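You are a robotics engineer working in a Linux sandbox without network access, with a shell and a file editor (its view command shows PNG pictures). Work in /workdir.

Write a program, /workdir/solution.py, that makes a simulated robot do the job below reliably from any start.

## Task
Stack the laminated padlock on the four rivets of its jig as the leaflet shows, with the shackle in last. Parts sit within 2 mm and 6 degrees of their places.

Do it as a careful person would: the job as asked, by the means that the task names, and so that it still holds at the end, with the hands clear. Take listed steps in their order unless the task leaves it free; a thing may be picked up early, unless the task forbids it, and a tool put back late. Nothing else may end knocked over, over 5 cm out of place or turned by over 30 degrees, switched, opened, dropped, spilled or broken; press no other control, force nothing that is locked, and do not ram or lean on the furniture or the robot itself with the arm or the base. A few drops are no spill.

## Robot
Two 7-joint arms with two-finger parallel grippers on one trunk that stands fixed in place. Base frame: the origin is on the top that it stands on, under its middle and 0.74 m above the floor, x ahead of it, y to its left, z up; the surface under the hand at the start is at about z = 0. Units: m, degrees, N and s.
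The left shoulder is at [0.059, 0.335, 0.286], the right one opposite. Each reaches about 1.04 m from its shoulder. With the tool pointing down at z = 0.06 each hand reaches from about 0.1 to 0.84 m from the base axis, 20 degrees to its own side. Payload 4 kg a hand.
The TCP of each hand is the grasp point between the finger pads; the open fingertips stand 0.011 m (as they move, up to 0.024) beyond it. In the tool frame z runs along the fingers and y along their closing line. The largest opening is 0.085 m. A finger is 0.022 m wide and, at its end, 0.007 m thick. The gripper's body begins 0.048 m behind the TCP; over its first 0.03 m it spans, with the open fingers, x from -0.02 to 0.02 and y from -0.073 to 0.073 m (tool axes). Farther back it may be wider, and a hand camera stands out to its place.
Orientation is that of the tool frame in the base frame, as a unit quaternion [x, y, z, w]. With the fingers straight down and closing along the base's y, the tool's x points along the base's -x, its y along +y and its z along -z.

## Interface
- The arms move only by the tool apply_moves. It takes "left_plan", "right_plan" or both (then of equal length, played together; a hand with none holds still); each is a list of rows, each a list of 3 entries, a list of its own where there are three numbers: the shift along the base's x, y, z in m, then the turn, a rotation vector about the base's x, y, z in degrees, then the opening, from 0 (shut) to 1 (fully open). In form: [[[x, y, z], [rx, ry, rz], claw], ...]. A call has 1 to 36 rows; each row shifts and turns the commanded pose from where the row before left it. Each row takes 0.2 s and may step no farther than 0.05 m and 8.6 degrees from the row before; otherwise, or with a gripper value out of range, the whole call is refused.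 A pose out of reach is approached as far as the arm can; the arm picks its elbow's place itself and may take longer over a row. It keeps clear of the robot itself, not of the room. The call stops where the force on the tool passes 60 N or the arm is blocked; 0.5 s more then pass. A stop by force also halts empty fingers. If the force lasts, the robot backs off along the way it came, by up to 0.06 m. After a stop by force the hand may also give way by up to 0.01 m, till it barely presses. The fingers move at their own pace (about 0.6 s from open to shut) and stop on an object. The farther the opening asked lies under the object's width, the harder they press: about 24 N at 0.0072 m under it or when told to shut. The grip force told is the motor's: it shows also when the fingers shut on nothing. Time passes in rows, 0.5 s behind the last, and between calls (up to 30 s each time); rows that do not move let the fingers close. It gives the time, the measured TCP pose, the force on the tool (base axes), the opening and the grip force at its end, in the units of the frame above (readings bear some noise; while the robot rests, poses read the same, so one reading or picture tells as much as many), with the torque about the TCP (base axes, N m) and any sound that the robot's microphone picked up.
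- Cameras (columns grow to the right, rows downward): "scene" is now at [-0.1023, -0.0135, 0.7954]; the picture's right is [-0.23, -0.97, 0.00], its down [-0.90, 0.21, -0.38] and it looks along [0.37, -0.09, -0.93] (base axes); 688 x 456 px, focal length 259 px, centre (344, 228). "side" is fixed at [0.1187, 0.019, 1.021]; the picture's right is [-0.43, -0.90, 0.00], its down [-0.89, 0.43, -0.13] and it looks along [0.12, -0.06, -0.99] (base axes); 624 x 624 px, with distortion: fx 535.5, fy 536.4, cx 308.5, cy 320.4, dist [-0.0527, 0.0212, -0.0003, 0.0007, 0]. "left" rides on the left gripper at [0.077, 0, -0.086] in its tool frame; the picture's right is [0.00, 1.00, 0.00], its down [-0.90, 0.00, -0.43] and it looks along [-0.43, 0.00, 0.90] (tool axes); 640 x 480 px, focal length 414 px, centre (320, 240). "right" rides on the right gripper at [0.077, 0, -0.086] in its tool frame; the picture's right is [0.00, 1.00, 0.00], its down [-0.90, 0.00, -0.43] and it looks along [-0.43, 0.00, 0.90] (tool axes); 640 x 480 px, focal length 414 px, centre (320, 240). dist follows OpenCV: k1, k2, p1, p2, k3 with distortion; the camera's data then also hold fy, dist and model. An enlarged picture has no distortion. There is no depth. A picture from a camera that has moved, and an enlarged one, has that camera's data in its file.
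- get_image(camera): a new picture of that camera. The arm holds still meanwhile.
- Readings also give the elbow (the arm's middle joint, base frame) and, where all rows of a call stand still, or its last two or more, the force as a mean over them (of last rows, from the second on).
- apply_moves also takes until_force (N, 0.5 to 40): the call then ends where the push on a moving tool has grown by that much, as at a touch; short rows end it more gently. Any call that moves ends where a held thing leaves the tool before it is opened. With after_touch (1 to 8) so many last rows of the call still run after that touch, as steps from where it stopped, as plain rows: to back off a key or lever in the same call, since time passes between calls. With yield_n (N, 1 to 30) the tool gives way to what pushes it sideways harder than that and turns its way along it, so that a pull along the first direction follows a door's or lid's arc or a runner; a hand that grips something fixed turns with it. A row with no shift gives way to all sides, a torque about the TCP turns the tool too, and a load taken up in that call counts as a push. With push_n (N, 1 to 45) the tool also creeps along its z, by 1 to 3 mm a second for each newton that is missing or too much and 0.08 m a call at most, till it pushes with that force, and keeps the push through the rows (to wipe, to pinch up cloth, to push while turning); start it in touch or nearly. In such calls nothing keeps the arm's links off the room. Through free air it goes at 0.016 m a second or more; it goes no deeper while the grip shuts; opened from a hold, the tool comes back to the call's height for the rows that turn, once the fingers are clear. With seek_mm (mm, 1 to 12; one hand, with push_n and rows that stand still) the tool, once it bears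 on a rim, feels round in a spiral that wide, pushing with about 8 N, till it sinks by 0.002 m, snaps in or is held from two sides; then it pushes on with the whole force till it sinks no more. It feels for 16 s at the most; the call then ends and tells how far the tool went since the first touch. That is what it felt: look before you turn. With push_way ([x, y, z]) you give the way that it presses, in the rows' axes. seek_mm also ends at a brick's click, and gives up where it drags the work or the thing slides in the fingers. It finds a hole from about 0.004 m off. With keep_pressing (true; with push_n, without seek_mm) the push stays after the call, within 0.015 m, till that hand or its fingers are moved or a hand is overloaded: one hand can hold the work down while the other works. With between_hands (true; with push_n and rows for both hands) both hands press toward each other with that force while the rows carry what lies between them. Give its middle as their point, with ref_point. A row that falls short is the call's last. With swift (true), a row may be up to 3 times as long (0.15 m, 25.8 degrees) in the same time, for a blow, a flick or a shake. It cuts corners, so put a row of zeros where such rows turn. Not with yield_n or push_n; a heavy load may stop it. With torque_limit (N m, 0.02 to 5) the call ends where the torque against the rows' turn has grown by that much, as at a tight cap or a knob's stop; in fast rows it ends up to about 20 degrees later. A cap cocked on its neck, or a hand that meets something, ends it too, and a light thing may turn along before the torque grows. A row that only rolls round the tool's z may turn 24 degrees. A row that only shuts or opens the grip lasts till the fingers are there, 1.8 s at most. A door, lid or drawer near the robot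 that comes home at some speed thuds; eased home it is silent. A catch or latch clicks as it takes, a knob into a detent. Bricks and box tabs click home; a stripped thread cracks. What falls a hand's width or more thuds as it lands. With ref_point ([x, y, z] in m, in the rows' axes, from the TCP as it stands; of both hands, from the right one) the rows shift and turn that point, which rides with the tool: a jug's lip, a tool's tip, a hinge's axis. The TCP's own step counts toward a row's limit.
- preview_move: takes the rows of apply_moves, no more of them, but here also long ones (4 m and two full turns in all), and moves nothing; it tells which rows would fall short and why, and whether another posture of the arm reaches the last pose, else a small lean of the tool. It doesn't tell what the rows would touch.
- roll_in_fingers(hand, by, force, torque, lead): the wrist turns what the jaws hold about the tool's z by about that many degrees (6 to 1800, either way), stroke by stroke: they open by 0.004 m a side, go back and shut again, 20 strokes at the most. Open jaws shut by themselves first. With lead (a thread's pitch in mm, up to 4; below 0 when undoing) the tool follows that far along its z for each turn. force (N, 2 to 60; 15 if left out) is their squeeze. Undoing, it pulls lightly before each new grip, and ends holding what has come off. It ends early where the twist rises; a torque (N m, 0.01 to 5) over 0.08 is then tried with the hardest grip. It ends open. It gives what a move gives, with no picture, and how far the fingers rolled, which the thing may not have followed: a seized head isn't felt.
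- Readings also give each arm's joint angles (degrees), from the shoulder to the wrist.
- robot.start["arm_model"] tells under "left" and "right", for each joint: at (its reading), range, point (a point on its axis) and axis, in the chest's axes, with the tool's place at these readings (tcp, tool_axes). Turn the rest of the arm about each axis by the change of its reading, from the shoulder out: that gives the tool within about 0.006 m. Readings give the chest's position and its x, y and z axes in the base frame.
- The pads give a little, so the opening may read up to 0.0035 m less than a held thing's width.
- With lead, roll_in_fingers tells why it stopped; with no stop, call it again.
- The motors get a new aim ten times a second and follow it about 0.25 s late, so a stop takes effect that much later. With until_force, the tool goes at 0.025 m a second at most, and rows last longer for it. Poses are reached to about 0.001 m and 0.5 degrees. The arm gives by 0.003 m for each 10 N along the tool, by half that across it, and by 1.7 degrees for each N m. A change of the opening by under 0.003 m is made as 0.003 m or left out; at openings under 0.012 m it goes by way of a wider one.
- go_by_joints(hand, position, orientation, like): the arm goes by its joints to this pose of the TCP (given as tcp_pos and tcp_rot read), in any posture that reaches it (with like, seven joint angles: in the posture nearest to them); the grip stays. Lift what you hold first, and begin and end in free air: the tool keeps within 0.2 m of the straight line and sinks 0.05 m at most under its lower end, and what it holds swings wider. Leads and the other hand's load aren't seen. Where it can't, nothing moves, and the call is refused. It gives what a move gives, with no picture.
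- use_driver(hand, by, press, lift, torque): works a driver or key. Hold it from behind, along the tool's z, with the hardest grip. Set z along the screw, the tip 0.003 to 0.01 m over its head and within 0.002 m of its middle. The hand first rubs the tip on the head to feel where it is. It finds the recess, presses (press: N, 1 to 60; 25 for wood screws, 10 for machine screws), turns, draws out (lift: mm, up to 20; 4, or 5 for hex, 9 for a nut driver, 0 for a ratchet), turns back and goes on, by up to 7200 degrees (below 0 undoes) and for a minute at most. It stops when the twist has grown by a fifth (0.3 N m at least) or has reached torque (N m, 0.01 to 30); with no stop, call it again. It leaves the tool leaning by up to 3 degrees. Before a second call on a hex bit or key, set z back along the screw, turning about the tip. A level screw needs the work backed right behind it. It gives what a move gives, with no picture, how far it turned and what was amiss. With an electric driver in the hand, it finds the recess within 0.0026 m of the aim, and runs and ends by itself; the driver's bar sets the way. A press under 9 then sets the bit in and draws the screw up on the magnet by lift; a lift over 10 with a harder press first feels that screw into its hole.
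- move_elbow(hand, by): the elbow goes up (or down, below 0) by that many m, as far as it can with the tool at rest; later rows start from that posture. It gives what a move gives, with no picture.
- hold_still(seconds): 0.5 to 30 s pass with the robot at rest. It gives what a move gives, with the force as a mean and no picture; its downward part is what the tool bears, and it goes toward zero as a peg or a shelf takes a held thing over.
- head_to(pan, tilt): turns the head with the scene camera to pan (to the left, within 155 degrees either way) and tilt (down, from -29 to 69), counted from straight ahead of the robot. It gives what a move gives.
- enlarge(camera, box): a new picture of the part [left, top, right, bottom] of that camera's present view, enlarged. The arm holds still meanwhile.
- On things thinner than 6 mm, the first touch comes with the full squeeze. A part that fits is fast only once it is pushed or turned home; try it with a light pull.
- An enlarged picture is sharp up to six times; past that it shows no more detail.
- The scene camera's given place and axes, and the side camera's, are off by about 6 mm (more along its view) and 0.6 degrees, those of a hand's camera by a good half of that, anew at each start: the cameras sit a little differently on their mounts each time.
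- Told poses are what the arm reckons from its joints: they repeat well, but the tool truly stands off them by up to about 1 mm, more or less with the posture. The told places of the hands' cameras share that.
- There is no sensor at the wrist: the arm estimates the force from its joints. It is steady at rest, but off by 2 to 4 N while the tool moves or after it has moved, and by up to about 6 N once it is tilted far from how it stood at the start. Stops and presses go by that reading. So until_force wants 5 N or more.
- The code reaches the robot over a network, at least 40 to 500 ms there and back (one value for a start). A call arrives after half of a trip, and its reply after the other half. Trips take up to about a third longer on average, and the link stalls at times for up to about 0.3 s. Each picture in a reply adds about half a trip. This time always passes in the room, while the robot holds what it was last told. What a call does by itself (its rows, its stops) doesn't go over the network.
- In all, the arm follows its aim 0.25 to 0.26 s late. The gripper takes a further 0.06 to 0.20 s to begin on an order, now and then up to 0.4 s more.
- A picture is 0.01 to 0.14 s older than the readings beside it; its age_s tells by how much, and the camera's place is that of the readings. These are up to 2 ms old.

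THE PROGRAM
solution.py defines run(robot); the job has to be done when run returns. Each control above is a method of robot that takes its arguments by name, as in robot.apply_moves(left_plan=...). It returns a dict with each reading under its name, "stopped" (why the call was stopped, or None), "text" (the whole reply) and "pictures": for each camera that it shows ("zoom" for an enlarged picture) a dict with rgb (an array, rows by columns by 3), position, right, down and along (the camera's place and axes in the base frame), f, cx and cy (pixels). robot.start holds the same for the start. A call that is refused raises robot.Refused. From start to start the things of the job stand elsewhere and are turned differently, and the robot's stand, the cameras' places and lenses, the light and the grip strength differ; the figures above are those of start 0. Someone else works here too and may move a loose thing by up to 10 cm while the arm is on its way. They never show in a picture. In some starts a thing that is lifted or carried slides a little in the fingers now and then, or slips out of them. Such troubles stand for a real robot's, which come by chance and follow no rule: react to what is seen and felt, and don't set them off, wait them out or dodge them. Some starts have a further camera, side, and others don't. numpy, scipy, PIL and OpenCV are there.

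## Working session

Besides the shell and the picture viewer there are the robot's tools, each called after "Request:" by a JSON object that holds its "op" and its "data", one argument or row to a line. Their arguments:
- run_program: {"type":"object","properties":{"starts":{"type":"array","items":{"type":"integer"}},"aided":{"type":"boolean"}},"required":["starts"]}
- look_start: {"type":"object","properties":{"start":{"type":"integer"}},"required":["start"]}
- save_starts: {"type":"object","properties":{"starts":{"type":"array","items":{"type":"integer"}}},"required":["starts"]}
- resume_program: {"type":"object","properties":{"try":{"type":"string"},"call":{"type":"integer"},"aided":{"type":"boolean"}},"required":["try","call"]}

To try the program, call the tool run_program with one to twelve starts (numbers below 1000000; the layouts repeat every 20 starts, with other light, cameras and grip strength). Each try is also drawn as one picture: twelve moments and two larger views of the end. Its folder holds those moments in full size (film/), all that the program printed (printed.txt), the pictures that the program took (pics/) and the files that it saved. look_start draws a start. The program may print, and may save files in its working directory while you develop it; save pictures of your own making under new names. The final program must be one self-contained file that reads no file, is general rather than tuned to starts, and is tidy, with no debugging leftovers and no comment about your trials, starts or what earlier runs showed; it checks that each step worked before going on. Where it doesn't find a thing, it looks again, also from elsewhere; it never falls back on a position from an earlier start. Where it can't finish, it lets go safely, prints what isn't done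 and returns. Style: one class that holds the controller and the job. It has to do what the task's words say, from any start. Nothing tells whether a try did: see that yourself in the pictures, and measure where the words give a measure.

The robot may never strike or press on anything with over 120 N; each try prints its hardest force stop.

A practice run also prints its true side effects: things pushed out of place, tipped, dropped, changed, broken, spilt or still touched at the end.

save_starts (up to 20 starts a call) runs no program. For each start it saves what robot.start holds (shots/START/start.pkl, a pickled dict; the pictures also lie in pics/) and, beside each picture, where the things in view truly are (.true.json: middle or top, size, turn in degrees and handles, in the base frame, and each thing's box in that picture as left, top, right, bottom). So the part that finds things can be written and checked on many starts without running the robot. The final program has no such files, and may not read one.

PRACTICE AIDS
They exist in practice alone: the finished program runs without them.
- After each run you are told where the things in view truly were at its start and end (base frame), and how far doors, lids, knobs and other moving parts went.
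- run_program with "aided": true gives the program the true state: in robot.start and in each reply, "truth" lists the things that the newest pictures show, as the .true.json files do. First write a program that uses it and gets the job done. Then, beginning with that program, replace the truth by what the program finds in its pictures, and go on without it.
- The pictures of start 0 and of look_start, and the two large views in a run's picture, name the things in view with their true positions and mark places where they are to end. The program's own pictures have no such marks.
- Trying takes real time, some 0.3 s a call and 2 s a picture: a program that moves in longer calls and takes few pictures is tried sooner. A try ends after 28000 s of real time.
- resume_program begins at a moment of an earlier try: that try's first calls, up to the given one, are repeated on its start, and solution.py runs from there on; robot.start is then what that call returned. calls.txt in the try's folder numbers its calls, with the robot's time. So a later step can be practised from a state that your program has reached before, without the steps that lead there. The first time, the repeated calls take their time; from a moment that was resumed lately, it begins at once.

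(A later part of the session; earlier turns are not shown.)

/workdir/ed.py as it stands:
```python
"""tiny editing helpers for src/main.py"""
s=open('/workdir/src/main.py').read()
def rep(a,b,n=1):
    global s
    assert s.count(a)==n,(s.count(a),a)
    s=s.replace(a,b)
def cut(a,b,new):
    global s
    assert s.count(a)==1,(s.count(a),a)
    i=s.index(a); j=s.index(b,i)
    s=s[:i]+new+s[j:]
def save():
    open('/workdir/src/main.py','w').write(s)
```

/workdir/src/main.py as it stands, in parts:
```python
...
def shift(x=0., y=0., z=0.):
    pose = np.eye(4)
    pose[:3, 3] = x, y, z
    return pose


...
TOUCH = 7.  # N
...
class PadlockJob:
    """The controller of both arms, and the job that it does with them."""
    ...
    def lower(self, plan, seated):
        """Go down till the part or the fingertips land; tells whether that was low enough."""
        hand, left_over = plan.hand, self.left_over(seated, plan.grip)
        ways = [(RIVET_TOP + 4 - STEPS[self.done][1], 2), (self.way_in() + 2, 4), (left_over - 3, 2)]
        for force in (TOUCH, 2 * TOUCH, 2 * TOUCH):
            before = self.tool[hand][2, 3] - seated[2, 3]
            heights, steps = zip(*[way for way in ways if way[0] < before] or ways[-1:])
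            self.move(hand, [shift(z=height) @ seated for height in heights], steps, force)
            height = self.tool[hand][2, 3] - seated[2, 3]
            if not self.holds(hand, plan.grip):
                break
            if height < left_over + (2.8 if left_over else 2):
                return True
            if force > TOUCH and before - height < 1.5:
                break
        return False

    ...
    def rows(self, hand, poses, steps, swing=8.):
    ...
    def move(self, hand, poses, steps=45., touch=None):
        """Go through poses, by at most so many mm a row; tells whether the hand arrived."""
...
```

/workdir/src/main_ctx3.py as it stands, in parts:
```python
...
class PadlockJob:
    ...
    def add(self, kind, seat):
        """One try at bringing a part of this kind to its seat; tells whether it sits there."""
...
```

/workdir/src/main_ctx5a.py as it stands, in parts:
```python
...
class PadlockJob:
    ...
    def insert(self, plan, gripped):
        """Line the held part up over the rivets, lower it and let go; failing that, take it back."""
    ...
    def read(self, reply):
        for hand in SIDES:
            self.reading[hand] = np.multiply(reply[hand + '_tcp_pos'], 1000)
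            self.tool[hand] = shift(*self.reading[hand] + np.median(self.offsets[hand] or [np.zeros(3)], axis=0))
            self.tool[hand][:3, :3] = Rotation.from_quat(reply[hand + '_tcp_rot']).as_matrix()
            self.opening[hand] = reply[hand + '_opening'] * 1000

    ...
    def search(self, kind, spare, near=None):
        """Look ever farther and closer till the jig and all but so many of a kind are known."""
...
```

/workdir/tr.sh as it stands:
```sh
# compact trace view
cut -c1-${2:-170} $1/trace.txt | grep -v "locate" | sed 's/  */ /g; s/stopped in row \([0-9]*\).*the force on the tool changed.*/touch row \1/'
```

Request:
{"op": "run_program", "data": {
  "starts": [102,103,104,105,107,108,109,110,111,113,114,115]
}}

```text
start 102: the program ran to its end; ended at 460 s after 229 calls; force stops 0; side effects: none; picture: runs/025_start102/film.png
truly, at the start (base frame, m): blue bumper middle [0.172, -0.218, 0.021], turned -78.0 degrees; silver body plate middle [0.192, 0.108, 0.019], turned -91.0 degrees; silver body plate middle [0.337, 0.2, 0.019], turned -91.0 degrees; silver body plate middle [0.195, 0.296, 0.019], turned -91.0 degrees; silver body plate middle [0.264, 0.107, 0.019], turned -91.0 degrees; silver body plate middle [0.265, 0.201, 0.019], turned -91.0 degrees; black window plate middle [0.336, 0.106, 0.019], turned -91.0 degrees; black window plate middle [0.267, 0.295, 0.019], turned -91.0 degrees; black window plate middle [0.243, -0.203, 0.019], turned -78.0 degrees; gold top plate middle [0.193, 0.202, 0.019], turned -91.0 degrees; gold top plate middle [0.339, 0.294, 0.019], turned -91.0 degrees; brass lock core middle [0.182, -0.024, 0.017], turned -130.0 degrees; red locking bar middle [0.276, -0.262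, 0.015], turned 112.0 degrees; loose shackle middle [0.321, -0.223, 0.045], turned -78.0 degrees; laminated padlock leaflet middle [0.511, -0.086, 0.133], turned -90.0 degrees; rivet jig middle [0.285, -0.03, 0.034], turned -90.0 degrees
truly, at the end (base frame, m): blue bumper middle [0.286, -0.03, 0.02], turned -90.0 degrees; silver body plate middle [0.286, -0.03, 0.033], turned -90.0 degrees; silver body plate middle [0.286, -0.03, 0.025], turned -90.0 degrees; silver body plate middle [0.286, -0.03, 0.041], turned -90.0 degrees; silver body plate middle [0.286, -0.03, 0.029], turned -90.0 degrees; silver body plate middle [0.286, -0.03, 0.037], turned -90.0 degrees; black window plate middle [0.286, -0.03, 0.045], turned -90.0 degrees; black window plate middle [0.286, -0.03, 0.053], turned -90.0 degrees; black window plate middle [0.286, -0.03, 0.049], turned -90.0 degrees; gold top plate middle [0.286, -0.03, 0.057], turned -90.0 degrees; gold top plate middle [0.286, -0.03, 0.061], turned -90.0 degrees; brass lock core middle [0.286, -0.03, 0.033], turned -58.0 degrees; red locking bar middle [0.286, -0.03, 0.049], turned 90.0 degrees; loose shackle middle [0.286, -0.03, 0.079], turned -90.0 degrees; padlock parts board middle [0.25, -0.238, 0.012], turned -78.0 degrees; plate board middle [0.265, 0.201, 0.009], turned -91.0 degrees
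The padlock is stacked.

start 103: the program ran to its end; ended at 435 s after 228 calls; force stops 0; side effects: none; picture: runs/025_start103/film.png
truly, at the start (base frame, m): blue bumper middle [0.182, -0.236, 0.021], turned -77.0 degrees; silver body plate middle [0.167, 0.155, 0.019], turned -99.0 degrees; silver body plate middle [0.324, 0.226, 0.019], turned -99.0 degrees; silver body plate middle [0.197, 0.341, 0.019], turned -99.0 degrees; silver body plate middle [0.239, 0.144, 0.019], turned -99.0 degrees; silver body plate middle [0.253, 0.237, 0.019], turned -99.0 degrees; black window plate middle [0.31, 0.133, 0.019], turned -99.0 degrees; black window plate middle [0.268, 0.33, 0.019], turned -99.0 degrees; black window plate middle [0.252, -0.22, 0.019], turned -78.0 degrees; gold top plate middle [0.182, 0.248, 0.019], turned -99.0 degrees; gold top plate middle [0.339, 0.319, 0.019], turned -99.0 degrees; brass lock core middle [0.153, -0.081, 0.017], turned -12.0 degrees; red locking bar middle [0.258, -0.299, 0.015], turned -68.0 degrees; loose shackle middle [0.33, -0.239, 0.045], turned -77.0 degrees; laminated padlock leaflet middle [0.53, -0.062, 0.133], turned -89.0 degrees; plate board middle [0.253, 0.237, 0.009], turned -99.0 degrees
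truly, at the end (base frame, m): blue bumper middle [0.286, -0.03, 0.02], turned -90.0 degrees; silver body plate middle [0.286, -0.03, 0.033], turned -90.0 degrees; silver body plate middle [0.286, -0.03, 0.025], turned -90.0 degrees; silver body plate middle [0.286, -0.03, 0.041], turned -90.0 degrees; silver body plate middle [0.285, -0.03, 0.029], turned -90.0 degrees; silver body plate middle [0.286, -0.03, 0.037], turned -90.0 degrees; black window plate middle [0.286, -0.03, 0.049], turned -90.0 degrees; black window plate middle [0.285, -0.03, 0.053], turned -90.0 degrees; black window plate middle [0.286, -0.03, 0.045], turned -90.0 degrees; gold top plate middle [0.286, -0.03, 0.057], turned -90.0 degrees; gold top plate middle [0.286, -0.03, 0.061], turned -90.0 degrees; brass lock core middle [0.285, -0.03, 0.033], turned -22.0 degrees; red locking bar middle [0.285, -0.031, 0.049], turned -90.0 degrees; loose shackle middle [0.286, -0.03, 0.079], turned -90.0 degrees; padlock parts board middle [0.26, -0.255, 0.012], turned -78.0 degrees; plate board middle [0.253, 0.237, 0.009], turned -99.0 degrees
The padlock is stacked.

start 104: the program ran to its end; ended at 418 s after 231 calls; force stops 0; side effects: none; picture: runs/025_start104/film.png
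truly, at the start (base frame, m): blue bumper middle [0.233, -0.141, 0.021], turned -93.0 degrees; silver body plate middle [0.25, 0.132, 0.019], turned -86.0 degrees; silver body plate middle [0.386, 0.237, 0.019], turned -86.0 degrees; silver body plate middle [0.236, 0.32, 0.019], turned -86.0 degrees; silver body plate middle [0.322, 0.138, 0.019], turned -86.0 degrees; silver body plate middle [0.314, 0.231, 0.019], turned -86.0 degrees; black window plate middle [0.393, 0.143, 0.019], turned -86.0 degrees; black window plate middle [0.307, 0.325, 0.019], turned -86.0 degrees; black window plate middle [0.305, -0.145, 0.019], turned -93.0 degrees; gold top plate middle [0.243, 0.226, 0.019], turned -86.0 degrees; gold top plate middle [0.379, 0.33, 0.019], turned -86.0 degrees; brass lock core middle [0.201, -0.264, 0.026], turned 86.0 degrees; red locking bar middle [0.299, -0.233, 0.015], turned -93.0 degrees; loose shackle middle [0.374, -0.185, 0.045], turned -93.0 degrees; laminated padlock leaflet middle [0.569, 0.035, 0.133], turned -92.0 degrees; padlock parts board middle [0.302, -0.181, 0.012], turned -93.0 degrees
truly, at the end (base frame, m): blue bumper middle [0.334, 0.02, 0.02], turned -90.0 degrees; silver body plate middle [0.334, 0.02, 0.037], turned -90.0 degrees; silver body plate middle [0.334, 0.02, 0.033], turned -90.0 degrees; silver body plate middle [0.334, 0.02, 0.025], turned -89.0 degrees; silver body plate middle [0.334, 0.02, 0.041], turned -90.0 degrees; silver body plate middle [0.334, 0.02, 0.029], turned -89.0 degrees; black window plate middle [0.334, 0.02, 0.049], turned -90.0 degrees; black window plate middle [0.334, 0.02, 0.053], turned -90.0 degrees; black window plate middle [0.334, 0.02, 0.045], turned -90.0 degrees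; gold top plate middle [0.334, 0.02, 0.057], turned -90.0 degrees; gold top plate middle [0.334, 0.02, 0.061], turned -90.0 degrees; red locking bar middle [0.334, 0.019, 0.049], turned -90.0 degrees; loose shackle middle [0.335, 0.02, 0.079], turned -90.0 degrees; plate board middle [0.314, 0.231, 0.009], turned -86.0 degrees; padlock parts board middle [0.302, -0.181, 0.012], turned -93.0 degrees
The padlock is stacked.

start 105: the program ran to its end; ended at 453 s after 232 calls; force stops 0; side effects: none; picture: runs/025_start105/film.png
truly, at the start (base frame, m): blue bumper middle [0.23, -0.321, 0.021], turned -88.0 degrees; silver body plate middle [0.241, 0.013, 0.019], turned -82.0 degrees; silver body plate middle [0.371, 0.125, 0.019], turned -82.0 degrees; silver body plate middle [0.216, 0.199, 0.019], turned -82.0 degrees; silver body plate middle [0.312, 0.022, 0.019], turned -82.0 degrees; silver body plate middle [0.3, 0.116, 0.019], turned -82.0 degrees; black window plate middle [0.383, 0.032, 0.019], turned -82.0 degrees; black window plate middle [0.287, 0.209, 0.019], turned -82.0 degrees; black window plate middle [0.302, -0.319, 0.019], turned -89.0 degrees; gold top plate middle [0.228, 0.106, 0.019], turned -82.0 degrees; gold top plate middle [0.358, 0.218, 0.019], turned -82.0 degrees; brass lock core middle [0.454, -0.465, 0.017], turned 62.0 degrees; red locking bar middle [0.265, -0.402, 0.015], turned -79.0 degrees; loose shackle middle [0.375, -0.353, 0.045], turned -88.0 degrees; laminated padlock leaflet middle [0.564, -0.089, 0.133], turned -86.0 degrees; plate board middle [0.3, 0.116, 0.009], turned -82.0 degrees
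truly, at the end (base frame, m): blue bumper middle [0.337, -0.13, 0.02], turned -90.0 degrees; silver body plate middle [0.337, -0.129, 0.029], turned -90.0 degrees; silver body plate middle [0.337, -0.129, 0.033], turned -90.0 degrees; silver body plate middle [0.337, -0.129, 0.041], turned -90.0 degrees; silver body plate middle [0.336, -0.13, 0.025], turned -90.0 degrees; silver body plate middle [0.337, -0.129, 0.037], turned -90.0 degrees; black window plate middle [0.336, -0.13, 0.049], turned -90.0 degrees; black window plate middle [0.337, -0.13, 0.045], turned -90.0 degrees; black window plate middle [0.336, -0.13, 0.053], turned -90.0 degrees; gold top plate middle [0.337, -0.13, 0.057], turned -90.0 degrees; gold top plate middle [0.337, -0.13, 0.061], turned -90.0 degrees; brass lock core middle [0.337, -0.13, 0.033], turned -33.0 degrees; red locking bar middle [0.336, -0.13, 0.049], turned -90.0 degrees; loose shackle middle [0.337, -0.13, 0.079], turned -90.0 degrees; padlock parts board middle [0.303, -0.355, 0.012], turned -89.0 degrees
The padlock is stacked.

start 107: the program ran to its end; ended at 394 s after 221 calls; force stops 0; side effects: none; picture: runs/025_start107/film.png
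truly, at the start (base frame, m): blue bumper middle [0.228, -0.247, 0.021], turned -88.0 degrees; silver body plate middle [0.212, 0.099, 0.019], turned -103.0 degrees; silver body plate middle [0.373, 0.159, 0.019], turned -103.0 degrees; silver body plate middle [0.253, 0.283, 0.019], turned -103.0 degrees; silver body plate middle [0.282, 0.084, 0.019], turned -103.0 degrees; silver body plate middle [0.303, 0.175, 0.019], turned -103.0 degrees; black window plate middle [0.353, 0.068, 0.019], turned -103.0 degrees; black window plate middle [0.324, 0.267, 0.019], turned -103.0 degrees; black window plate middle [0.3, -0.244, 0.019], turned -88.0 degrees; gold top plate middle [0.233, 0.191, 0.019], turned -103.0 degrees; gold top plate middle [0.394, 0.251, 0.019], turned -103.0 degrees; brass lock core middle [0.221, -0.398, 0.017], turned 13.0 degrees; red locking bar middle [0.348, -0.302, 0.015], turned -80.0 degrees; loose shackle middle [0.373, -0.277, 0.045], turned -88.0 degrees; plate board middle [0.303, 0.175, 0.009], turned -103.0 degrees; laminated padlock leaflet middle [0.575, -0.115, 0.133], turned -91.0 degrees
truly, at the end (base frame, m): blue bumper middle [0.335, -0.081, 0.02], turned -90.0 degrees; silver body plate middle [0.335, -0.08, 0.037], turned -90.0 degrees; silver body plate middle [0.335, -0.08, 0.025], turned -91.0 degrees; silver body plate middle [0.335, -0.08, 0.041], turned -90.0 degrees; silver body plate middle [0.335, -0.08, 0.029], turned -91.0 degrees; silver body plate middle [0.335, -0.081, 0.033], turned -90.0 degrees; black window plate middle [0.335, -0.081, 0.045], turned -90.0 degrees; black window plate middle [0.335, -0.081, 0.053], turned -90.0 degrees; black window plate middle [0.335, -0.081, 0.049], turned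 -90.0 degrees; gold top plate middle [0.335, -0.081, 0.061], turned -90.0 degrees; gold top plate middle [0.335, -0.081, 0.057], turned -90.0 degrees; brass lock core middle [0.335, -0.081, 0.033], turned 12.0 degrees; red locking bar middle [0.335, -0.081, 0.049], turned -91.0 degrees; loose shackle middle [0.336, -0.081, 0.079], turned -90.0 degrees; padlock parts board middle [0.301, -0.28, 0.012], turned -88.0 degrees; plate board middle [0.303, 0.175, 0.009], turned -103.0 degrees
The padlock is stacked.

start 108: the program ran to its end; ended at 397 s after 222 calls; force stops 0; side effects: none; picture: runs/025_start108/film.png
truly, at the start (base frame, m): blue bumper middle [0.186, -0.213, 0.021], turned -95.0 degrees; silver body plate middle [0.181, 0.131, 0.019], turned -97.0 degrees; silver body plate middle [0.336, 0.206, 0.019], turned -97.0 degrees; silver body plate middle [0.205, 0.317, 0.019], turned -97.0 degrees; silver body plate middle [0.252, 0.122, 0.019], turned -97.0 degrees; silver body plate middle [0.264, 0.215, 0.019], turned -97.0 degrees; black window plate middle [0.324, 0.112, 0.019], turned -97.0 degrees; black window plate middle [0.276, 0.308, 0.019], turned -97.0 degrees; black window plate middle [0.258, -0.219, 0.019], turned -95.0 degrees; gold top plate middle [0.193, 0.224, 0.019], turned -97.0 degrees; gold top plate middle [0.348, 0.299, 0.019], turned -97.0 degrees; brass lock core middle [0.168, -0.003, 0.017], turned -55.0 degrees; red locking bar middle [0.292, -0.303, 0.015], turned -114.0 degrees; loose shackle middle [0.327, -0.261, 0.045], turned -95.0 degrees; laminated padlock leaflet middle [0.532, -0.044, 0.133], turned -90.0 degrees; padlock parts board middle [0.255, -0.255, 0.012], turned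 -95.0 degrees
truly, at the end (base frame, m): blue bumper middle [0.285, -0.03, 0.02], turned -90.0 degrees; silver body plate middle [0.285, -0.03, 0.033], turned -89.0 degrees; silver body plate middle [0.285, -0.03, 0.025], turned -89.0 degrees; silver body plate middle [0.285, -0.03, 0.041], turned -90.0 degrees; silver body plate middle [0.285, -0.03, 0.029], turned -89.0 degrees; silver body plate middle [0.285, -0.03, 0.037], turned -90.0 degrees; black window plate middle [0.286, -0.03, 0.053], turned -90.0 degrees; black window plate middle [0.286, -0.03, 0.045], turned -90.0 degrees; black window plate middle [0.286, -0.03, 0.049], turned -90.0 degrees; gold top plate middle [0.286, -0.03, 0.061], turned -90.0 degrees; gold top plate middle [0.286, -0.03, 0.057], turned -90.0 degrees; brass lock core middle [0.285, -0.03, 0.033], turned 12.0 degrees; red locking bar middle [0.286, -0.03, 0.049], turned -90.0 degrees; loose shackle middle [0.286, -0.03, 0.079], turned -90.0 degrees; padlock parts board middle [0.255, -0.255, 0.012], turned -95.0 degrees; plate board middle [0.264, 0.215, 0.009], turned -97.0 degrees
The padlock is stacked.

start 109: the program ran to its end; ended at 436 s after 236 calls; force stops 0; side effects: none; picture: runs/025_start109/film.png
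truly, at the start (base frame, m): blue bumper middle [0.183, -0.209, 0.021], turned -90.0 degrees; silver body plate middle [0.178, 0.147, 0.019], turned -92.0 degrees; silver body plate middle [0.325, 0.236, 0.019], turned -92.0 degrees; silver body plate middle [0.184, 0.335, 0.019], turned -92.0 degrees; silver body plate middle [0.25, 0.145, 0.019], turned -92.0 degrees; silver body plate middle [0.253, 0.239, 0.019], turned -92.0 degrees; black window plate middle [0.322, 0.142, 0.019], turned -92.0 degrees; black window plate middle [0.256, 0.332, 0.019], turned -92.0 degrees; black window plate middle [0.255, -0.209, 0.019], turned -90.0 degrees; gold top plate middle [0.181, 0.241, 0.019], turned -92.0 degrees; gold top plate middle [0.328, 0.33, 0.019], turned -92.0 degrees; brass lock core middle [0.196, -0.089, 0.017], turned 48.0 degrees; red locking bar middle [0.255, -0.297, 0.015], turned -90.0 degrees; loose shackle middle [0.327, -0.245, 0.045], turned -90.0 degrees; laminated padlock leaflet middle [0.497, 0.024, 0.133], turned -87.0 degrees; rivet jig middle [0.285, -0.03, 0.034], turned -90.0 degrees
truly, at the end (base frame, m): blue bumper middle [0.286, -0.029, 0.02], turned -90.0 degrees; silver body plate middle [0.285, -0.029, 0.033], turned -90.0 degrees; silver body plate middle [0.286, -0.029, 0.037], turned -90.0 degrees; silver body plate middle [0.286, -0.029, 0.041], turned -90.0 degrees; silver body plate middle [0.286, -0.029, 0.025], turned -90.0 degrees; silver body plate middle [0.285, -0.029, 0.029], turned -90.0 degrees; black window plate middle [0.285, -0.03, 0.045], turned -90.0 degrees; black window plate middle [0.286, -0.03, 0.053], turned -90.0 degrees; black window plate middle [0.285, -0.03, 0.049], turned -90.0 degrees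; gold top plate middle [0.286, -0.03, 0.057], turned -90.0 degrees; gold top plate middle [0.286, -0.03, 0.061], turned -90.0 degrees; brass lock core middle [0.286, -0.03, 0.033], turned 147.0 degrees; red locking bar middle [0.286, -0.03, 0.049], turned -90.0 degrees; loose shackle middle [0.286, -0.03, 0.079], turned -90.0 degrees; padlock parts board middle [0.255, -0.245, 0.012], turned -90.0 degrees; plate board middle [0.253, 0.239, 0.009], turned -92.0 degrees
The padlock is stacked.

start 110: the program ran to its end; ended at 508 s after 265 calls; force stops 0; side effects: none; picture: runs/025_start110/film.png
truly, at the start (base frame, m): blue bumper middle [0.192, -0.188, 0.021], turned -94.0 degrees; silver body plate middle [0.193, 0.111, 0.019], turned -88.0 degrees; silver body plate middle [0.333, 0.21, 0.019], turned -88.0 degrees; silver body plate middle [0.186, 0.299, 0.019], turned -88.0 degrees; silver body plate middle [0.265, 0.114, 0.019], turned -88.0 degrees; silver body plate middle [0.261, 0.208, 0.019], turned -88.0 degrees; black window plate middle [0.337, 0.116, 0.019], turned -88.0 degrees; black window plate middle [0.258, 0.302, 0.019], turned -88.0 degrees; black window plate middle [0.264, -0.193, 0.019], turned -94.0 degrees; gold top plate middle [0.19, 0.205, 0.019], turned -88.0 degrees; gold top plate middle [0.33, 0.304, 0.019], turned -88.0 degrees; brass lock core middle [0.221, -0.444, 0.017], turned 10.0 degrees; red locking bar middle [0.221, -0.286, 0.015], turned -116.0 degrees; loose shackle middle [0.333, -0.234, 0.045], turned -94.0 degrees; laminated padlock leaflet middle [0.509, -0.08, 0.133], turned -88.0 degrees; padlock parts board middle [0.261, -0.229, 0.012], turned -94.0 degrees
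truly, at the end (base frame, m): blue bumper middle [0.287, -0.03, 0.02], turned -91.0 degrees; silver body plate middle [0.287, -0.03, 0.033], turned -91.0 degrees; silver body plate middle [0.287, -0.03, 0.025], turned -91.0 degrees; silver body plate middle [0.287, -0.03, 0.041], turned -91.0 degrees; silver body plate middle [0.287, -0.03, 0.029], turned -90.0 degrees; silver body plate middle [0.287, -0.03, 0.037], turned -90.0 degrees; black window plate middle [0.287, -0.03, 0.045], turned -91.0 degrees; black window plate middle [0.287, -0.03, 0.053], turned -90.0 degrees; black window plate middle [0.287, -0.03, 0.049], turned -91.0 degrees; gold top plate middle [0.287, -0.03, 0.057], turned -90.0 degrees; gold top plate middle [0.287, -0.029, 0.061], turned -90.0 degrees; brass lock core middle [0.287, -0.03, 0.033], turned 123.0 degrees; red locking bar middle [0.287, -0.03, 0.049], turned -91.0 degrees; loose shackle middle [0.287, -0.029, 0.079], turned -90.0 degrees; padlock parts board middle [0.263, -0.23, 0.012], turned -93.0 degrees; plate board middle [0.261, 0.208, 0.009], turned -88.0 degrees
retry bar 43; LOST window plate after 1.5s, moved [-0.6 -0.2 19.6], to jig [-29.8 329.6  51.3]
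retry window plate 51; The padlock is stacked.

start 111: the program ran to its end; ended at 500 s after 222 calls; force stops 0; side effects: none; picture: runs/025_start111/film.png
truly, at the start (base frame, m): blue bumper middle [0.175, -0.239, 0.021], turned -81.0 degrees; silver body plate middle [0.204, 0.091, 0.019], turned -81.0 degrees; silver body plate middle [0.333, 0.206, 0.019], turned -81.0 degrees; silver body plate middle [0.176, 0.277, 0.019], turned -81.0 degrees; silver body plate middle [0.276, 0.102, 0.019], turned -81.0 degrees; silver body plate middle [0.261, 0.195, 0.019], turned -81.0 degrees; black window plate middle [0.347, 0.113, 0.019], turned -81.0 degrees; black window plate middle [0.247, 0.288, 0.019], turned -81.0 degrees; black window plate middle [0.246, -0.228, 0.019], turned -81.0 degrees; gold top plate middle [0.19, 0.184, 0.019], turned -81.0 degrees; gold top plate middle [0.318, 0.299, 0.019], turned -81.0 degrees; brass lock core middle [0.366, -0.119, 0.017], turned 4.0 degrees; red locking bar middle [0.262, -0.285, 0.015], turned -170.0 degrees; loose shackle middle [0.323, -0.253, 0.045], turned -81.0 degrees; laminated padlock leaflet middle [0.518, -0.067, 0.133], turned -93.0 degrees; plate board middle [0.261, 0.195, 0.009], turned -81.0 degrees
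truly, at the end (base frame, m): blue bumper middle [0.286, -0.03, 0.02], turned -90.0 degrees; silver body plate middle [0.286, -0.03, 0.033], turned -90.0 degrees; silver body plate middle [0.285, -0.03, 0.029], turned -90.0 degrees; silver body plate middle [0.285, -0.03, 0.041], turned -90.0 degrees; silver body plate middle [0.286, -0.03, 0.025], turned -90.0 degrees; silver body plate middle [0.285, -0.03, 0.037], turned -90.0 degrees; black window plate middle [0.286, -0.03, 0.053], turned -90.0 degrees; black window plate middle [0.286, -0.03, 0.045], turned -90.0 degrees; black window plate middle [0.286, -0.03, 0.049], turned -90.0 degrees; gold top plate middle [0.286, -0.03, 0.061], turned -90.0 degrees; gold top plate middle [0.286, -0.03, 0.057], turned -90.0 degrees; brass lock core middle [0.286, -0.03, 0.033], turned 57.0 degrees; red locking bar middle [0.286, -0.03, 0.049], turned 90.0 degrees; loose shackle middle [0.286, -0.03, 0.079], turned -90.0 degrees; padlock parts board middle [0.252, -0.264, 0.012], turned -81.0 degrees; plate board middle [0.261, 0.195, 0.009], turned -81.0 degrees
The padlock is stacked.

start 113: the program ran to its end; ended at 403 s after 226 calls; force stops 0; side effects: none; picture: runs/025_start113/film.png
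truly, at the start (base frame, m): blue bumper middle [0.178, -0.205, 0.021], turned -89.0 degrees; silver body plate middle [0.187, 0.113, 0.019], turned -84.0 degrees; silver body plate middle [0.32, 0.221, 0.019], turned -84.0 degrees; silver body plate middle [0.167, 0.3, 0.019], turned -84.0 degrees; silver body plate middle [0.258, 0.12, 0.019], turned -84.0 degrees; silver body plate middle [0.249, 0.214, 0.019], turned -84.0 degrees; black window plate middle [0.33, 0.128, 0.019], turned -84.0 degrees; black window plate middle [0.239, 0.307, 0.019], turned -84.0 degrees; black window plate middle [0.25, -0.204, 0.019], turned -89.0 degrees; gold top plate middle [0.177, 0.206, 0.019], turned -84.0 degrees; gold top plate middle [0.311, 0.315, 0.019], turned -84.0 degrees; brass lock core middle [0.356, -0.103, 0.017], turned -93.0 degrees; red locking bar middle [0.271, -0.297, 0.015], turned 46.0 degrees; loose shackle middle [0.323, -0.239, 0.045], turned -89.0 degrees; laminated padlock leaflet middle [0.511, 0.004, 0.133], turned -95.0 degrees; plate board middle [0.249, 0.214, 0.009], turned -84.0 degrees
truly, at the end (base frame, m): blue bumper middle [0.286, -0.03, 0.02], turned -90.0 degrees; silver body plate middle [0.286, -0.03, 0.033], turned -90.0 degrees; silver body plate middle [0.285, -0.03, 0.029], turned -90.0 degrees; silver body plate middle [0.286, -0.03, 0.041], turned -90.0 degrees; silver body plate middle [0.286, -0.03, 0.025], turned -90.0 degrees; silver body plate middle [0.286, -0.03, 0.037], turned -90.0 degrees; black window plate middle [0.285, -0.03, 0.053], turned -90.0 degrees; black window plate middle [0.286, -0.03, 0.045], turned -90.0 degrees; black window plate middle [0.285, -0.03, 0.049], turned -90.0 degrees; gold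 top plate middle [0.286, -0.03, 0.057], turned -90.0 degrees; gold top plate middle [0.286, -0.03, 0.061], turned -90.0 degrees; brass lock core middle [0.285, -0.031, 0.033], turned -50.0 degrees; red locking bar middle [0.285, -0.031, 0.049], turned 90.0 degrees; loose shackle middle [0.286, -0.03, 0.079], turned -90.0 degrees; padlock parts board middle [0.251, -0.24, 0.012], turned -89.0 degrees; plate board middle [0.249, 0.214, 0.009], turned -84.0 degrees
The padlock is stacked.

start 114: the program ran to its end; ended at 430 s after 234 calls; force stops 0; side effects: none; picture: runs/025_start114/film.png
truly, at the start (base frame, m): blue bumper middle [0.185, -0.205, 0.021], turned -87.0 degrees; silver body plate middle [0.177, 0.092, 0.019], turned -94.0 degrees; silver body plate middle [0.328, 0.175, 0.019], turned -94.0 degrees; silver body plate middle [0.191, 0.279, 0.019], turned -94.0 degrees; silver body plate middle [0.249, 0.086, 0.019], turned -94.0 degrees; silver body plate middle [0.256, 0.18, 0.019], turned -94.0 degrees; black window plate middle [0.321, 0.081, 0.019], turned -94.0 degrees; black window plate middle [0.263, 0.274, 0.019], turned -94.0 degrees; black window plate middle [0.257, -0.201, 0.019], turned -87.0 degrees; gold top plate middle [0.184, 0.186, 0.019], turned -94.0 degrees; gold top plate middle [0.335, 0.269, 0.019], turned -94.0 degrees; brass lock core middle [0.4, -0.111, 0.017], turned -164.0 degrees; red locking bar middle [0.309, -0.284, 0.015], turned 95.0 degrees; loose shackle middle [0.331, -0.233, 0.045], turned -87.0 degrees; laminated padlock leaflet middle [0.531, -0.048, 0.133], turned -91.0 degrees; plate board middle [0.256, 0.18, 0.009], turned -94.0 degrees
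truly, at the end (base frame, m): blue bumper middle [0.286, -0.03, 0.02], turned -90.0 degrees; silver body plate middle [0.285, -0.03, 0.029], turned -90.0 degrees; silver body plate middle [0.285, -0.03, 0.033], turned -90.0 degrees; silver body plate middle [0.285, -0.03, 0.037], turned -90.0 degrees; silver body plate middle [0.285, -0.03, 0.025], turned -90.0 degrees; silver body plate middle [0.285, -0.03, 0.041], turned -90.0 degrees; black window plate middle [0.286, -0.03, 0.045], turned -90.0 degrees; black window plate middle [0.286, -0.03, 0.053], turned -90.0 degrees; black window plate middle [0.286, -0.03, 0.049], turned -90.0 degrees; gold top plate middle [0.285, -0.03, 0.057], turned -90.0 degrees; gold top plate middle [0.285, -0.03, 0.061], turned -90.0 degrees; brass lock core middle [0.286, -0.03, 0.033], turned 145.0 degrees; red locking bar middle [0.285, -0.03, 0.049], turned 90.0 degrees; loose shackle middle [0.285, -0.03, 0.079], turned -90.0 degrees; padlock parts board middle [0.259, -0.236, 0.012], turned -87.0 degrees; plate board middle [0.256, 0.18, 0.009], turned -94.0 degrees
LOST body plate after 1.2s, moved [ 0.1 -0.2 20.7], to jig [ 42.5 205.4  51.4]
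retry body plate 23; The padlock is stacked.

start 115: the program ran to its end; ended at 427 s after 225 calls; force stops 0; side effects: none; picture: runs/025_start115/film.png
truly, at the start (base frame, m): blue bumper middle [0.222, -0.253, 0.021], turned -86.0 degrees; silver body plate middle [0.214, 0.088, 0.019], turned -99.0 degrees; silver body plate middle [0.37, 0.159, 0.019], turned -99.0 degrees; silver body plate middle [0.242, 0.273, 0.019], turned -99.0 degrees; silver body plate middle [0.285, 0.077, 0.019], turned -99.0 degrees; silver body plate middle [0.299, 0.17, 0.019], turned -99.0 degrees; black window plate middle [0.356, 0.066, 0.019], turned -99.0 degrees; black window plate middle [0.313, 0.263, 0.019], turned -99.0 degrees; black window plate middle [0.293, -0.249, 0.019], turned -86.0 degrees; gold top plate middle [0.228, 0.181, 0.019], turned -99.0 degrees; gold top plate middle [0.384, 0.252, 0.019], turned -99.0 degrees; brass lock core middle [0.54, -0.374, 0.017], turned 41.0 degrees; red locking bar middle [0.305, -0.305, 0.015], turned -1.0 degrees; loose shackle middle [0.368, -0.28, 0.045], turned -86.0 degrees; laminated padlock leaflet middle [0.555, -0.09, 0.133], turned -90.0 degrees; rivet jig middle [0.335, -0.08, 0.034], turned -90.0 degrees
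truly, at the end (base frame, m): blue bumper middle [0.336, -0.08, 0.02], turned -89.0 degrees; silver body plate middle [0.336, -0.08, 0.033], turned -89.0 degrees; silver body plate middle [0.336, -0.08, 0.025], turned -89.0 degrees; silver body plate middle [0.336, -0.08, 0.041], turned -89.0 degrees; silver body plate middle [0.336, -0.08, 0.029], turned -89.0 degrees; silver body plate middle [0.336, -0.08, 0.037], turned -89.0 degrees; black window plate middle [0.335, -0.08, 0.045], turned -89.0 degrees; black window plate middle [0.335, -0.08, 0.049], turned -89.0 degrees; black window plate middle [0.336, -0.08, 0.053], turned -89.0 degrees; gold top plate middle [0.335, -0.08, 0.061], turned -89.0 degrees; gold top plate middle [0.335, -0.08, 0.057], turned -88.0 degrees; brass lock core middle [0.335, -0.08, 0.033], turned 10.0 degrees; red locking bar middle [0.335, -0.08, 0.049], turned 92.0 degrees; loose shackle middle [0.336, -0.08, 0.079], turned -88.0 degrees; padlock parts board middle [0.296, -0.285, 0.012], turned -86.0 degrees; plate board middle [0.299, 0.17, 0.009], turned -99.0 degrees
The padlock is stacked.
```

```bash
cd /workdir; sh tr.sh runs/025_start110 200 | sed -n '/ADD window plate 43 True/,/ADD bar 43 True/p' | cut -c1-170; grep -c tamp runs/025*/trace.txt | tr '\n' ' '; grep -h "lower False" runs/025*/trace.txt | wc -l; grep -h "lower True" runs/025*/trace.txt | wc -l
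```

```text
ADD window plate 43 True t=258.1 cpu=17
 plan bar [ 222.5 -287.9 9. ] left (90, 11, 0) cost 3.6 final True yaw 64>90 ok True
 recognise p54 bar 0.95 [ 220.4 -286.1 9. 64. 0. -0. ]
 move left t=277.5 ok [-0.6 0.3 1.7 0.1 -0.1 0.2] F [0.3, 1.6, 5.3] w 22.4 
 squeeze t=279.1 w 10.8 force 21.9
 pick [ 0.1 0. 31.5 -179.8 -0.1 -179.9] w 10.8 jig [285.9 -30.4 1.4 89.7 0. 0. ]
 measure [ -1.1 0. 32.1 -180. 0.4 180. ] w 10.8 jig [286.5 -31.4 1. 89.7 0. 0. ]
 move left t=287.7 SHORT [ 0.1 -0.3 8.9 -0.1 -0. -0. ] F [0.5, 0.3, 2.0] w 10.8 touch row 14
 move left t=289.3 ok [ 0.9 -1.1 7.2 -0.4 -0.2 -0. ] F [-0.2, 0.9, 15.2] w 10.8 
 move left t=290.4 ok [ 0.5 -1.6 4.6 -0.6 -0.2 -0.1] F [-0.5, -0.2, 17.8] w 10.8 
 lower True
 confirm False
 insert None
 scan left (None,) [318.5 -30.3 218.4] missing {'bar': 1} leaflet [411.7 -82.4 0. 2.5 -63. 0. ] mount [[-4.75, 0.14, -0.19, -0.11, 0.12, 0.07], [-4.98, 0.1, -0.37, -0.15,
 scan left (None,) [376.6 47.4 269.1] missing {'bar': 1} leaflet [411.4 -82.4 0. 2.5 -63. 0. ] mount [[-4.75, 0.14, -0.19, -0.11, 0.12, 0.07], [-4.98, 0.1, -0.37, -0.15, 
 scan left (None,) [ 277.7 -100.9 269. ] missing {'bar': 1} leaflet [411.4 -82.4 0. 2.5 -63. 0. ] mount [[-4.75, 0.14, -0.19, -0.11, 0.12, 0.07], [-4.98, 0.1, -0.37, -0.1
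 confirm False
 rummage p62 True [286.4 -31. 48.8 89.8 -10.3 -1.4]
ADD bar 43 False t=306.6 cpu=40
 plan bar [286.4 -31. 48.8] left (90, 11, 10) cost 3.1 final True yaw 90>90 ok True
 recognise p63 bar 0.94 [287.4 -32.3 48.9 89.9 -11.6 -0.5]
 move left t=339.1 ok [-0.7 0.4 -0.2 0.4 -0.1 -0.1] F [0.4, -1.1, 1.6] w 22.0 
 squeeze t=340.6 w 10.8 force 21.8
 pick [ 1.3 0. 31.2 179.9 1.2 -179.9] w 10.8 jig [285.3 -29. -0.4 89.6 0. 0. ]
 measure [ 0. 0. 31.1 179.8 1.7 -179.9] w 10.8 jig [286.5 -30.5 -1. 89.5 0. 0. ]
 move left t=348.4 SHORT [-0.6 0.4 3.9 0.1 -0.1 0.1] F [0.2, -0.3, 2.5] w 10.8 touch row 16
 lower True
 confirm True
 insert None
ADD bar 43 True t=351.1 cpu=42
runs/025_start102/trace.txt:0 runs/025_start103/trace.txt:0 runs/025_start104/trace.txt:0 runs/025_start105/trace.txt:0 runs/025_start107/trace.txt:0 runs/025_start108/trace.txt:0 runs/025_start109/trace.txt:0 runs/025_start110/trace.txt:0 runs/025_start111/trace.txt:0 runs/025_start113/trace.txt:0 runs/025_start114/trace.txt:0 runs/025_start115/trace.txt:0 8
169
```

```bash
cd /workdir && cat > low_stats.py <<'E'
import glob,re,sys
for run in sorted(sum((glob.glob(p) for p in sys.argv[1:]),[])):
    L=[l for l in open(run+'/trace.txt').read().splitlines() if 'locate' not in l]
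    for i,l in enumerate(L):
        if l.startswith('  lower'):
            j=i-1; mv=[]
            while L[j].startswith('    move') or L[j].startswith('LOST'): mv.insert(0,L[j]); j-=1
            k=j
            while not L[k].startswith('  pick'): k-=1
            a=i
            while not L[a].startswith('ADD'): a+=1
            if len(mv)>1 or 'False' in l or ('bar' in L[a]):
                f=lambda s:[float(x) for x in re.search(r'\[([^\]]*)\]',s)[1].split()[:3]]
                d=[round(x-y,1) for x,y in zip(f(L[j]),f(L[k]))]
                print(run[5:],' '.join(L[a].split()[1:-3]),l.split()[1],'held-gripped',d,' | '.join(f"{f(m)} F{re.search(r'F .*?, (-?[0-9.]+)]',m)[1]}{'*' if 'force on' in m else ''}" for m in mv if 'move' in m[:9]))
E
python3 low_stats.py 'runs/023*' 'runs/025*'
```

```text
023_start12 body plate 27 True held-gripped [-0.8, 0.0, 0.9] [-0.5, -0.1, 38.6] F0.3* | [0.0, -0.0, 2.3] F2.2
023_start12 bar 43 True held-gripped [-0.6, 0.1, 0.8] [0.1, 0.3, 2.7] F4.5
023_start17 body plate 23 False held-gripped [-1.3, -0.1, 1.0] [-0.8, 0.2, 43.6] F1.1* | [-0.7, 0.2, 43.3] F-0.6*
023_start17 bar 43 True held-gripped [-1.2, -0.0, 1.0] [0.2, 0.1, 2.0] F5.7
023_start19 body plate 31 False held-gripped [0.0, -0.2, 2.1] [0.9, -0.3, 36.7] F-0.7* | [0.9, 0.2, 36.3] F-0.6*
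023_start19 bar 43 True held-gripped [-0.5, 0.0, 0.9] [0.1, -0.5, 2.7] F4.5
023_start20 bar 43 True held-gripped [0.0, -0.1, 0.2] [1.0, -0.1, 3.3] F4.8
023_start20 top plate 55 True held-gripped [0.4, -0.0, -0.4] [0.7, 0.2, 9.9] F-0.3* | [-0.3, 0.1, 1.7] F2.7
023_start21 bar 43 True held-gripped [-0.2, 0.0, 0.1] [0.2, -0.4, 3.4] F0.4*
023_start21 shackle 43 False held-gripped [-0.3, 0.4, 1.4] [-0.2, 0.5, 22.6] F2.1* | [0.8, 0.9, 20.1] F-0.2* | [0.3, -0.2, 19.9] F1.3*
023_start6 bumper 16 True held-gripped [-0.4, -0.0, 0.7] [-0.3, -0.2, 53.5] F0.4* | [0.1, -0.6, 3.8] F9.0
023_start6 bar 43 True held-gripped [-0.3, 0.0, 0.0] [-0.1, -0.3, 2.3] F4.3
025_start102 body plate 23 False held-gripped [-0.5, 0.0, 0.5] [0.3, 0.4, 45.2] F0.6* | [0.6, -0.1, 45.0] F0.7*
025_start102 bar 43 True held-gripped [-1.3, 0.1, 1.9] [-0.1, -0.0, 2.6] F3.2
025_start103 body plate 27 False held-gripped [-0.3, 0.0, 0.4] [0.0, 0.3, 38.9] F2.9* | [0.0, 0.1, 38.4] F0.6*
025_start103 body plate 27 False held-gripped [-0.4, 0.0, 0.2] [-0.6, -0.1, 38.8] F2.5* | [-0.4, -0.2, 38.6] F2.4*
025_start103 bar 43 True held-gripped [-0.6, -0.1, 1.9] [-0.2, 0.0, 2.5] F5.9
025_start104 bumper 16 True held-gripped [0.0, 0.1, 0.5] [1.0, 0.1, 51.9] F4.0* | [0.8, -0.1, 3.8] F12.0
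025_start104 body plate 27 False held-gripped [0.9, 0.0, 0.4] [0.3, 0.5, 39.7] F2.0* | [0.4, 0.4, 39.5] F4.0*
025_start104 body plate 39 True held-gripped [-0.3, 0.0, 0.1] [-0.2, 0.2, 26.3] F0.4* | [-0.2, 0.4, 2.7] F8.4
025_start104 bar 43 False held-gripped [-1.3, 0.0, 0.3] [0.7, -0.1, 9.8] F0.9* | [0.4, -0.1, 9.3] F0.3*
025_start104 bar 43 True held-gripped [-1.4, 0.0, 0.3] [0.1, 0.1, 2.9] F4.8
025_start105 bumper 16 False held-gripped [-1.5, -0.0, 0.8] [0.2, -0.1, 55.3] F1.0* | [0.6, -0.6, 55.0] F0.1*
025_start105 bar 43 True held-gripped [-1.1, -0.3, 0.7] [0.1, -0.2, 3.3] F5.4
025_start107 bar 43 True held-gripped [-0.2, 0.0, 0.1] [0.1, -0.2, 2.1] F3.4
025_start108 bar 43 True held-gripped [0.7, 0.0, -1.6] [0.7, -0.7, 2.1] F3.3
025_start109 body plate 27 True held-gripped [-0.5, 0.0, 1.4] [0.4, 0.4, 40.1] F0.0* | [-0.4, -0.1, 2.0] F1.2
025_start109 bar 43 True held-gripped [-0.4, 0.1, 0.8] [0.0, -0.4, 2.7] F5.0
025_start109 window plate 47 True held-gripped [-0.6, -0.1, 1.4] [0.6, -0.4, 6.7] F0.3* | [0.7, 0.0, 1.2] F1.6
025_start110 body plate 23 False held-gripped [-1.9, -0.0, 0.0] [-0.7, -0.0, 44.5] F2.3* | [-0.4, -0.5, 43.7] F0.4*
025_start110 bar 43 True held-gripped [-1.2, 0.0, 0.6] [0.1, -0.3, 8.9] F2.0* | [0.9, -1.1, 7.2] F15.2 | [0.5, -1.6, 4.6] F17.8
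025_start110 bar 43 True held-gripped [-1.3, 0.0, -0.1] [-0.6, 0.4, 3.9] F2.5*
025_start110 window plate 47 True held-gripped [-2.2, -0.0, 0.5] [-1.3, 0.0, 7.7] F3.1* | [-1.4, -0.7, 2.7] F8.3
025_start111 bar 43 True held-gripped [-0.2, -0.0, 0.3] [0.0, 0.2, 2.9] F5.4
025_start113 bumper 16 True held-gripped [-0.3, -0.1, 0.1] [-0.3, 0.1, 52.6] F-0.1* | [-0.5, -0.1, 3.7] F6.8
025_start113 bar 43 True held-gripped [-1.4, -0.0, 1.1] [0.6, -0.2, 2.5] F5.0
025_start113 window plate 47 False held-gripped [0.6, 0.0, 1.3] [0.6, -0.1, 7.7] F1.3* | [0.1, -0.3, 7.3] F0.2*
025_start114 bar 43 True held-gripped [-0.3, 0.1, -0.7] [0.9, -0.5, 4.1] F0.8*
025_start114 window plate 51 True held-gripped [-0.8, -0.1, 1.7] [0.3, -0.4, 15.7] F-2.5* | [-0.3, 0.5, 3.0] F6.2
025_start115 body plate 27 True held-gripped [-0.8, -0.1, 0.8] [-0.2, -0.2, 39.0] F1.2* | [-0.0, -0.5, 2.1] F4.9
025_start115 bar 43 True held-gripped [0.0, -0.2, 0.2] [0.0, -0.1, 2.5] F-0.4*
```

```bash
cd /workdir && cat > /tmp/e.py <<'E'
import sys; sys.path.insert(0,'/workdir')
from ed import *
rep("""            self.move(hand, [shift(z=height) @ seated for height in heights], steps, force)
""","""            unstopped = self.move(hand, [shift(z=height) @ seated for height in heights], steps, force)
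""")
rep("""            if force > TOUCH and before - height < 1.5:
""","""            if unstopped or (force > TOUCH and before - height < 1.5):
""")
save()
E
python3 /tmp/e.py
cat > src/inject.py <<'E'


# ---- fault injection (development only): let go of parts in mid-air
class _Dropper:
    def __init__(self, robot):
        self._robot = robot; self.job = None; self.at = None; self.seen = set()
        self.rng = np.random.default_rng(int(abs(robot.start['left_tcp_pos'][0]) * 1e4 + abs(robot.start['right_tcp_pos'][1]) * 1e7))
    def __getattr__(self, k): return getattr(self._robot, k)
    def apply_moves(self, **k):
        job = self.job; hand = 'left' if 'left_plan' in k else 'right'; rows = k[hand + '_plan']
        if job.carried and job.done not in self.seen:
            self.seen.add(job.done)
            if self.rng.random() < ODDS.get(job.carried.part.kind, ODDS['plate']):
                self.at = job._t0 + self.rng.uniform(*WHEN)
        if self.at is not None and job.carried and 'until_force' not in k:
            n = max(int((self.at - job._r['clock']) / .2), 0)
            if n < len(rows):
                self.at = None
                claw = rows[0][2]; wide = min((job.opening[hand] + 9) / 85, 1)
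                still = [[0, 0, 0], [0, 0, 0]]
                tail = [r[:2] + [wide] for r in (rows[n:n + 2] + [still + [0]] * 2)[:2]]
                self._robot.apply_moves(**{hand + '_plan': rows[:n][:34] + tail})
                reply = self._robot.apply_moves(**{hand + '_plan': [still + [claw]] * 3})
                reply['stopped'] = 'left the tool (injected)'
                return reply
        elif 'until_force' in k or not job.carried: self.at = None
        return self._robot.apply_moves(**k)

def run(robot):
    d = _Dropper(robot); d.job = PadlockJob(d); d.job.run()
ODDS = {'plate': .15, 'bumper': .5, 'core': 1, 'bar': 1, 'shackle': 1}
WHEN = (.6, 4.6)
E
cat src/main.py src/dev.py src/inject.py > solution.py
```

```text
(no output)
```

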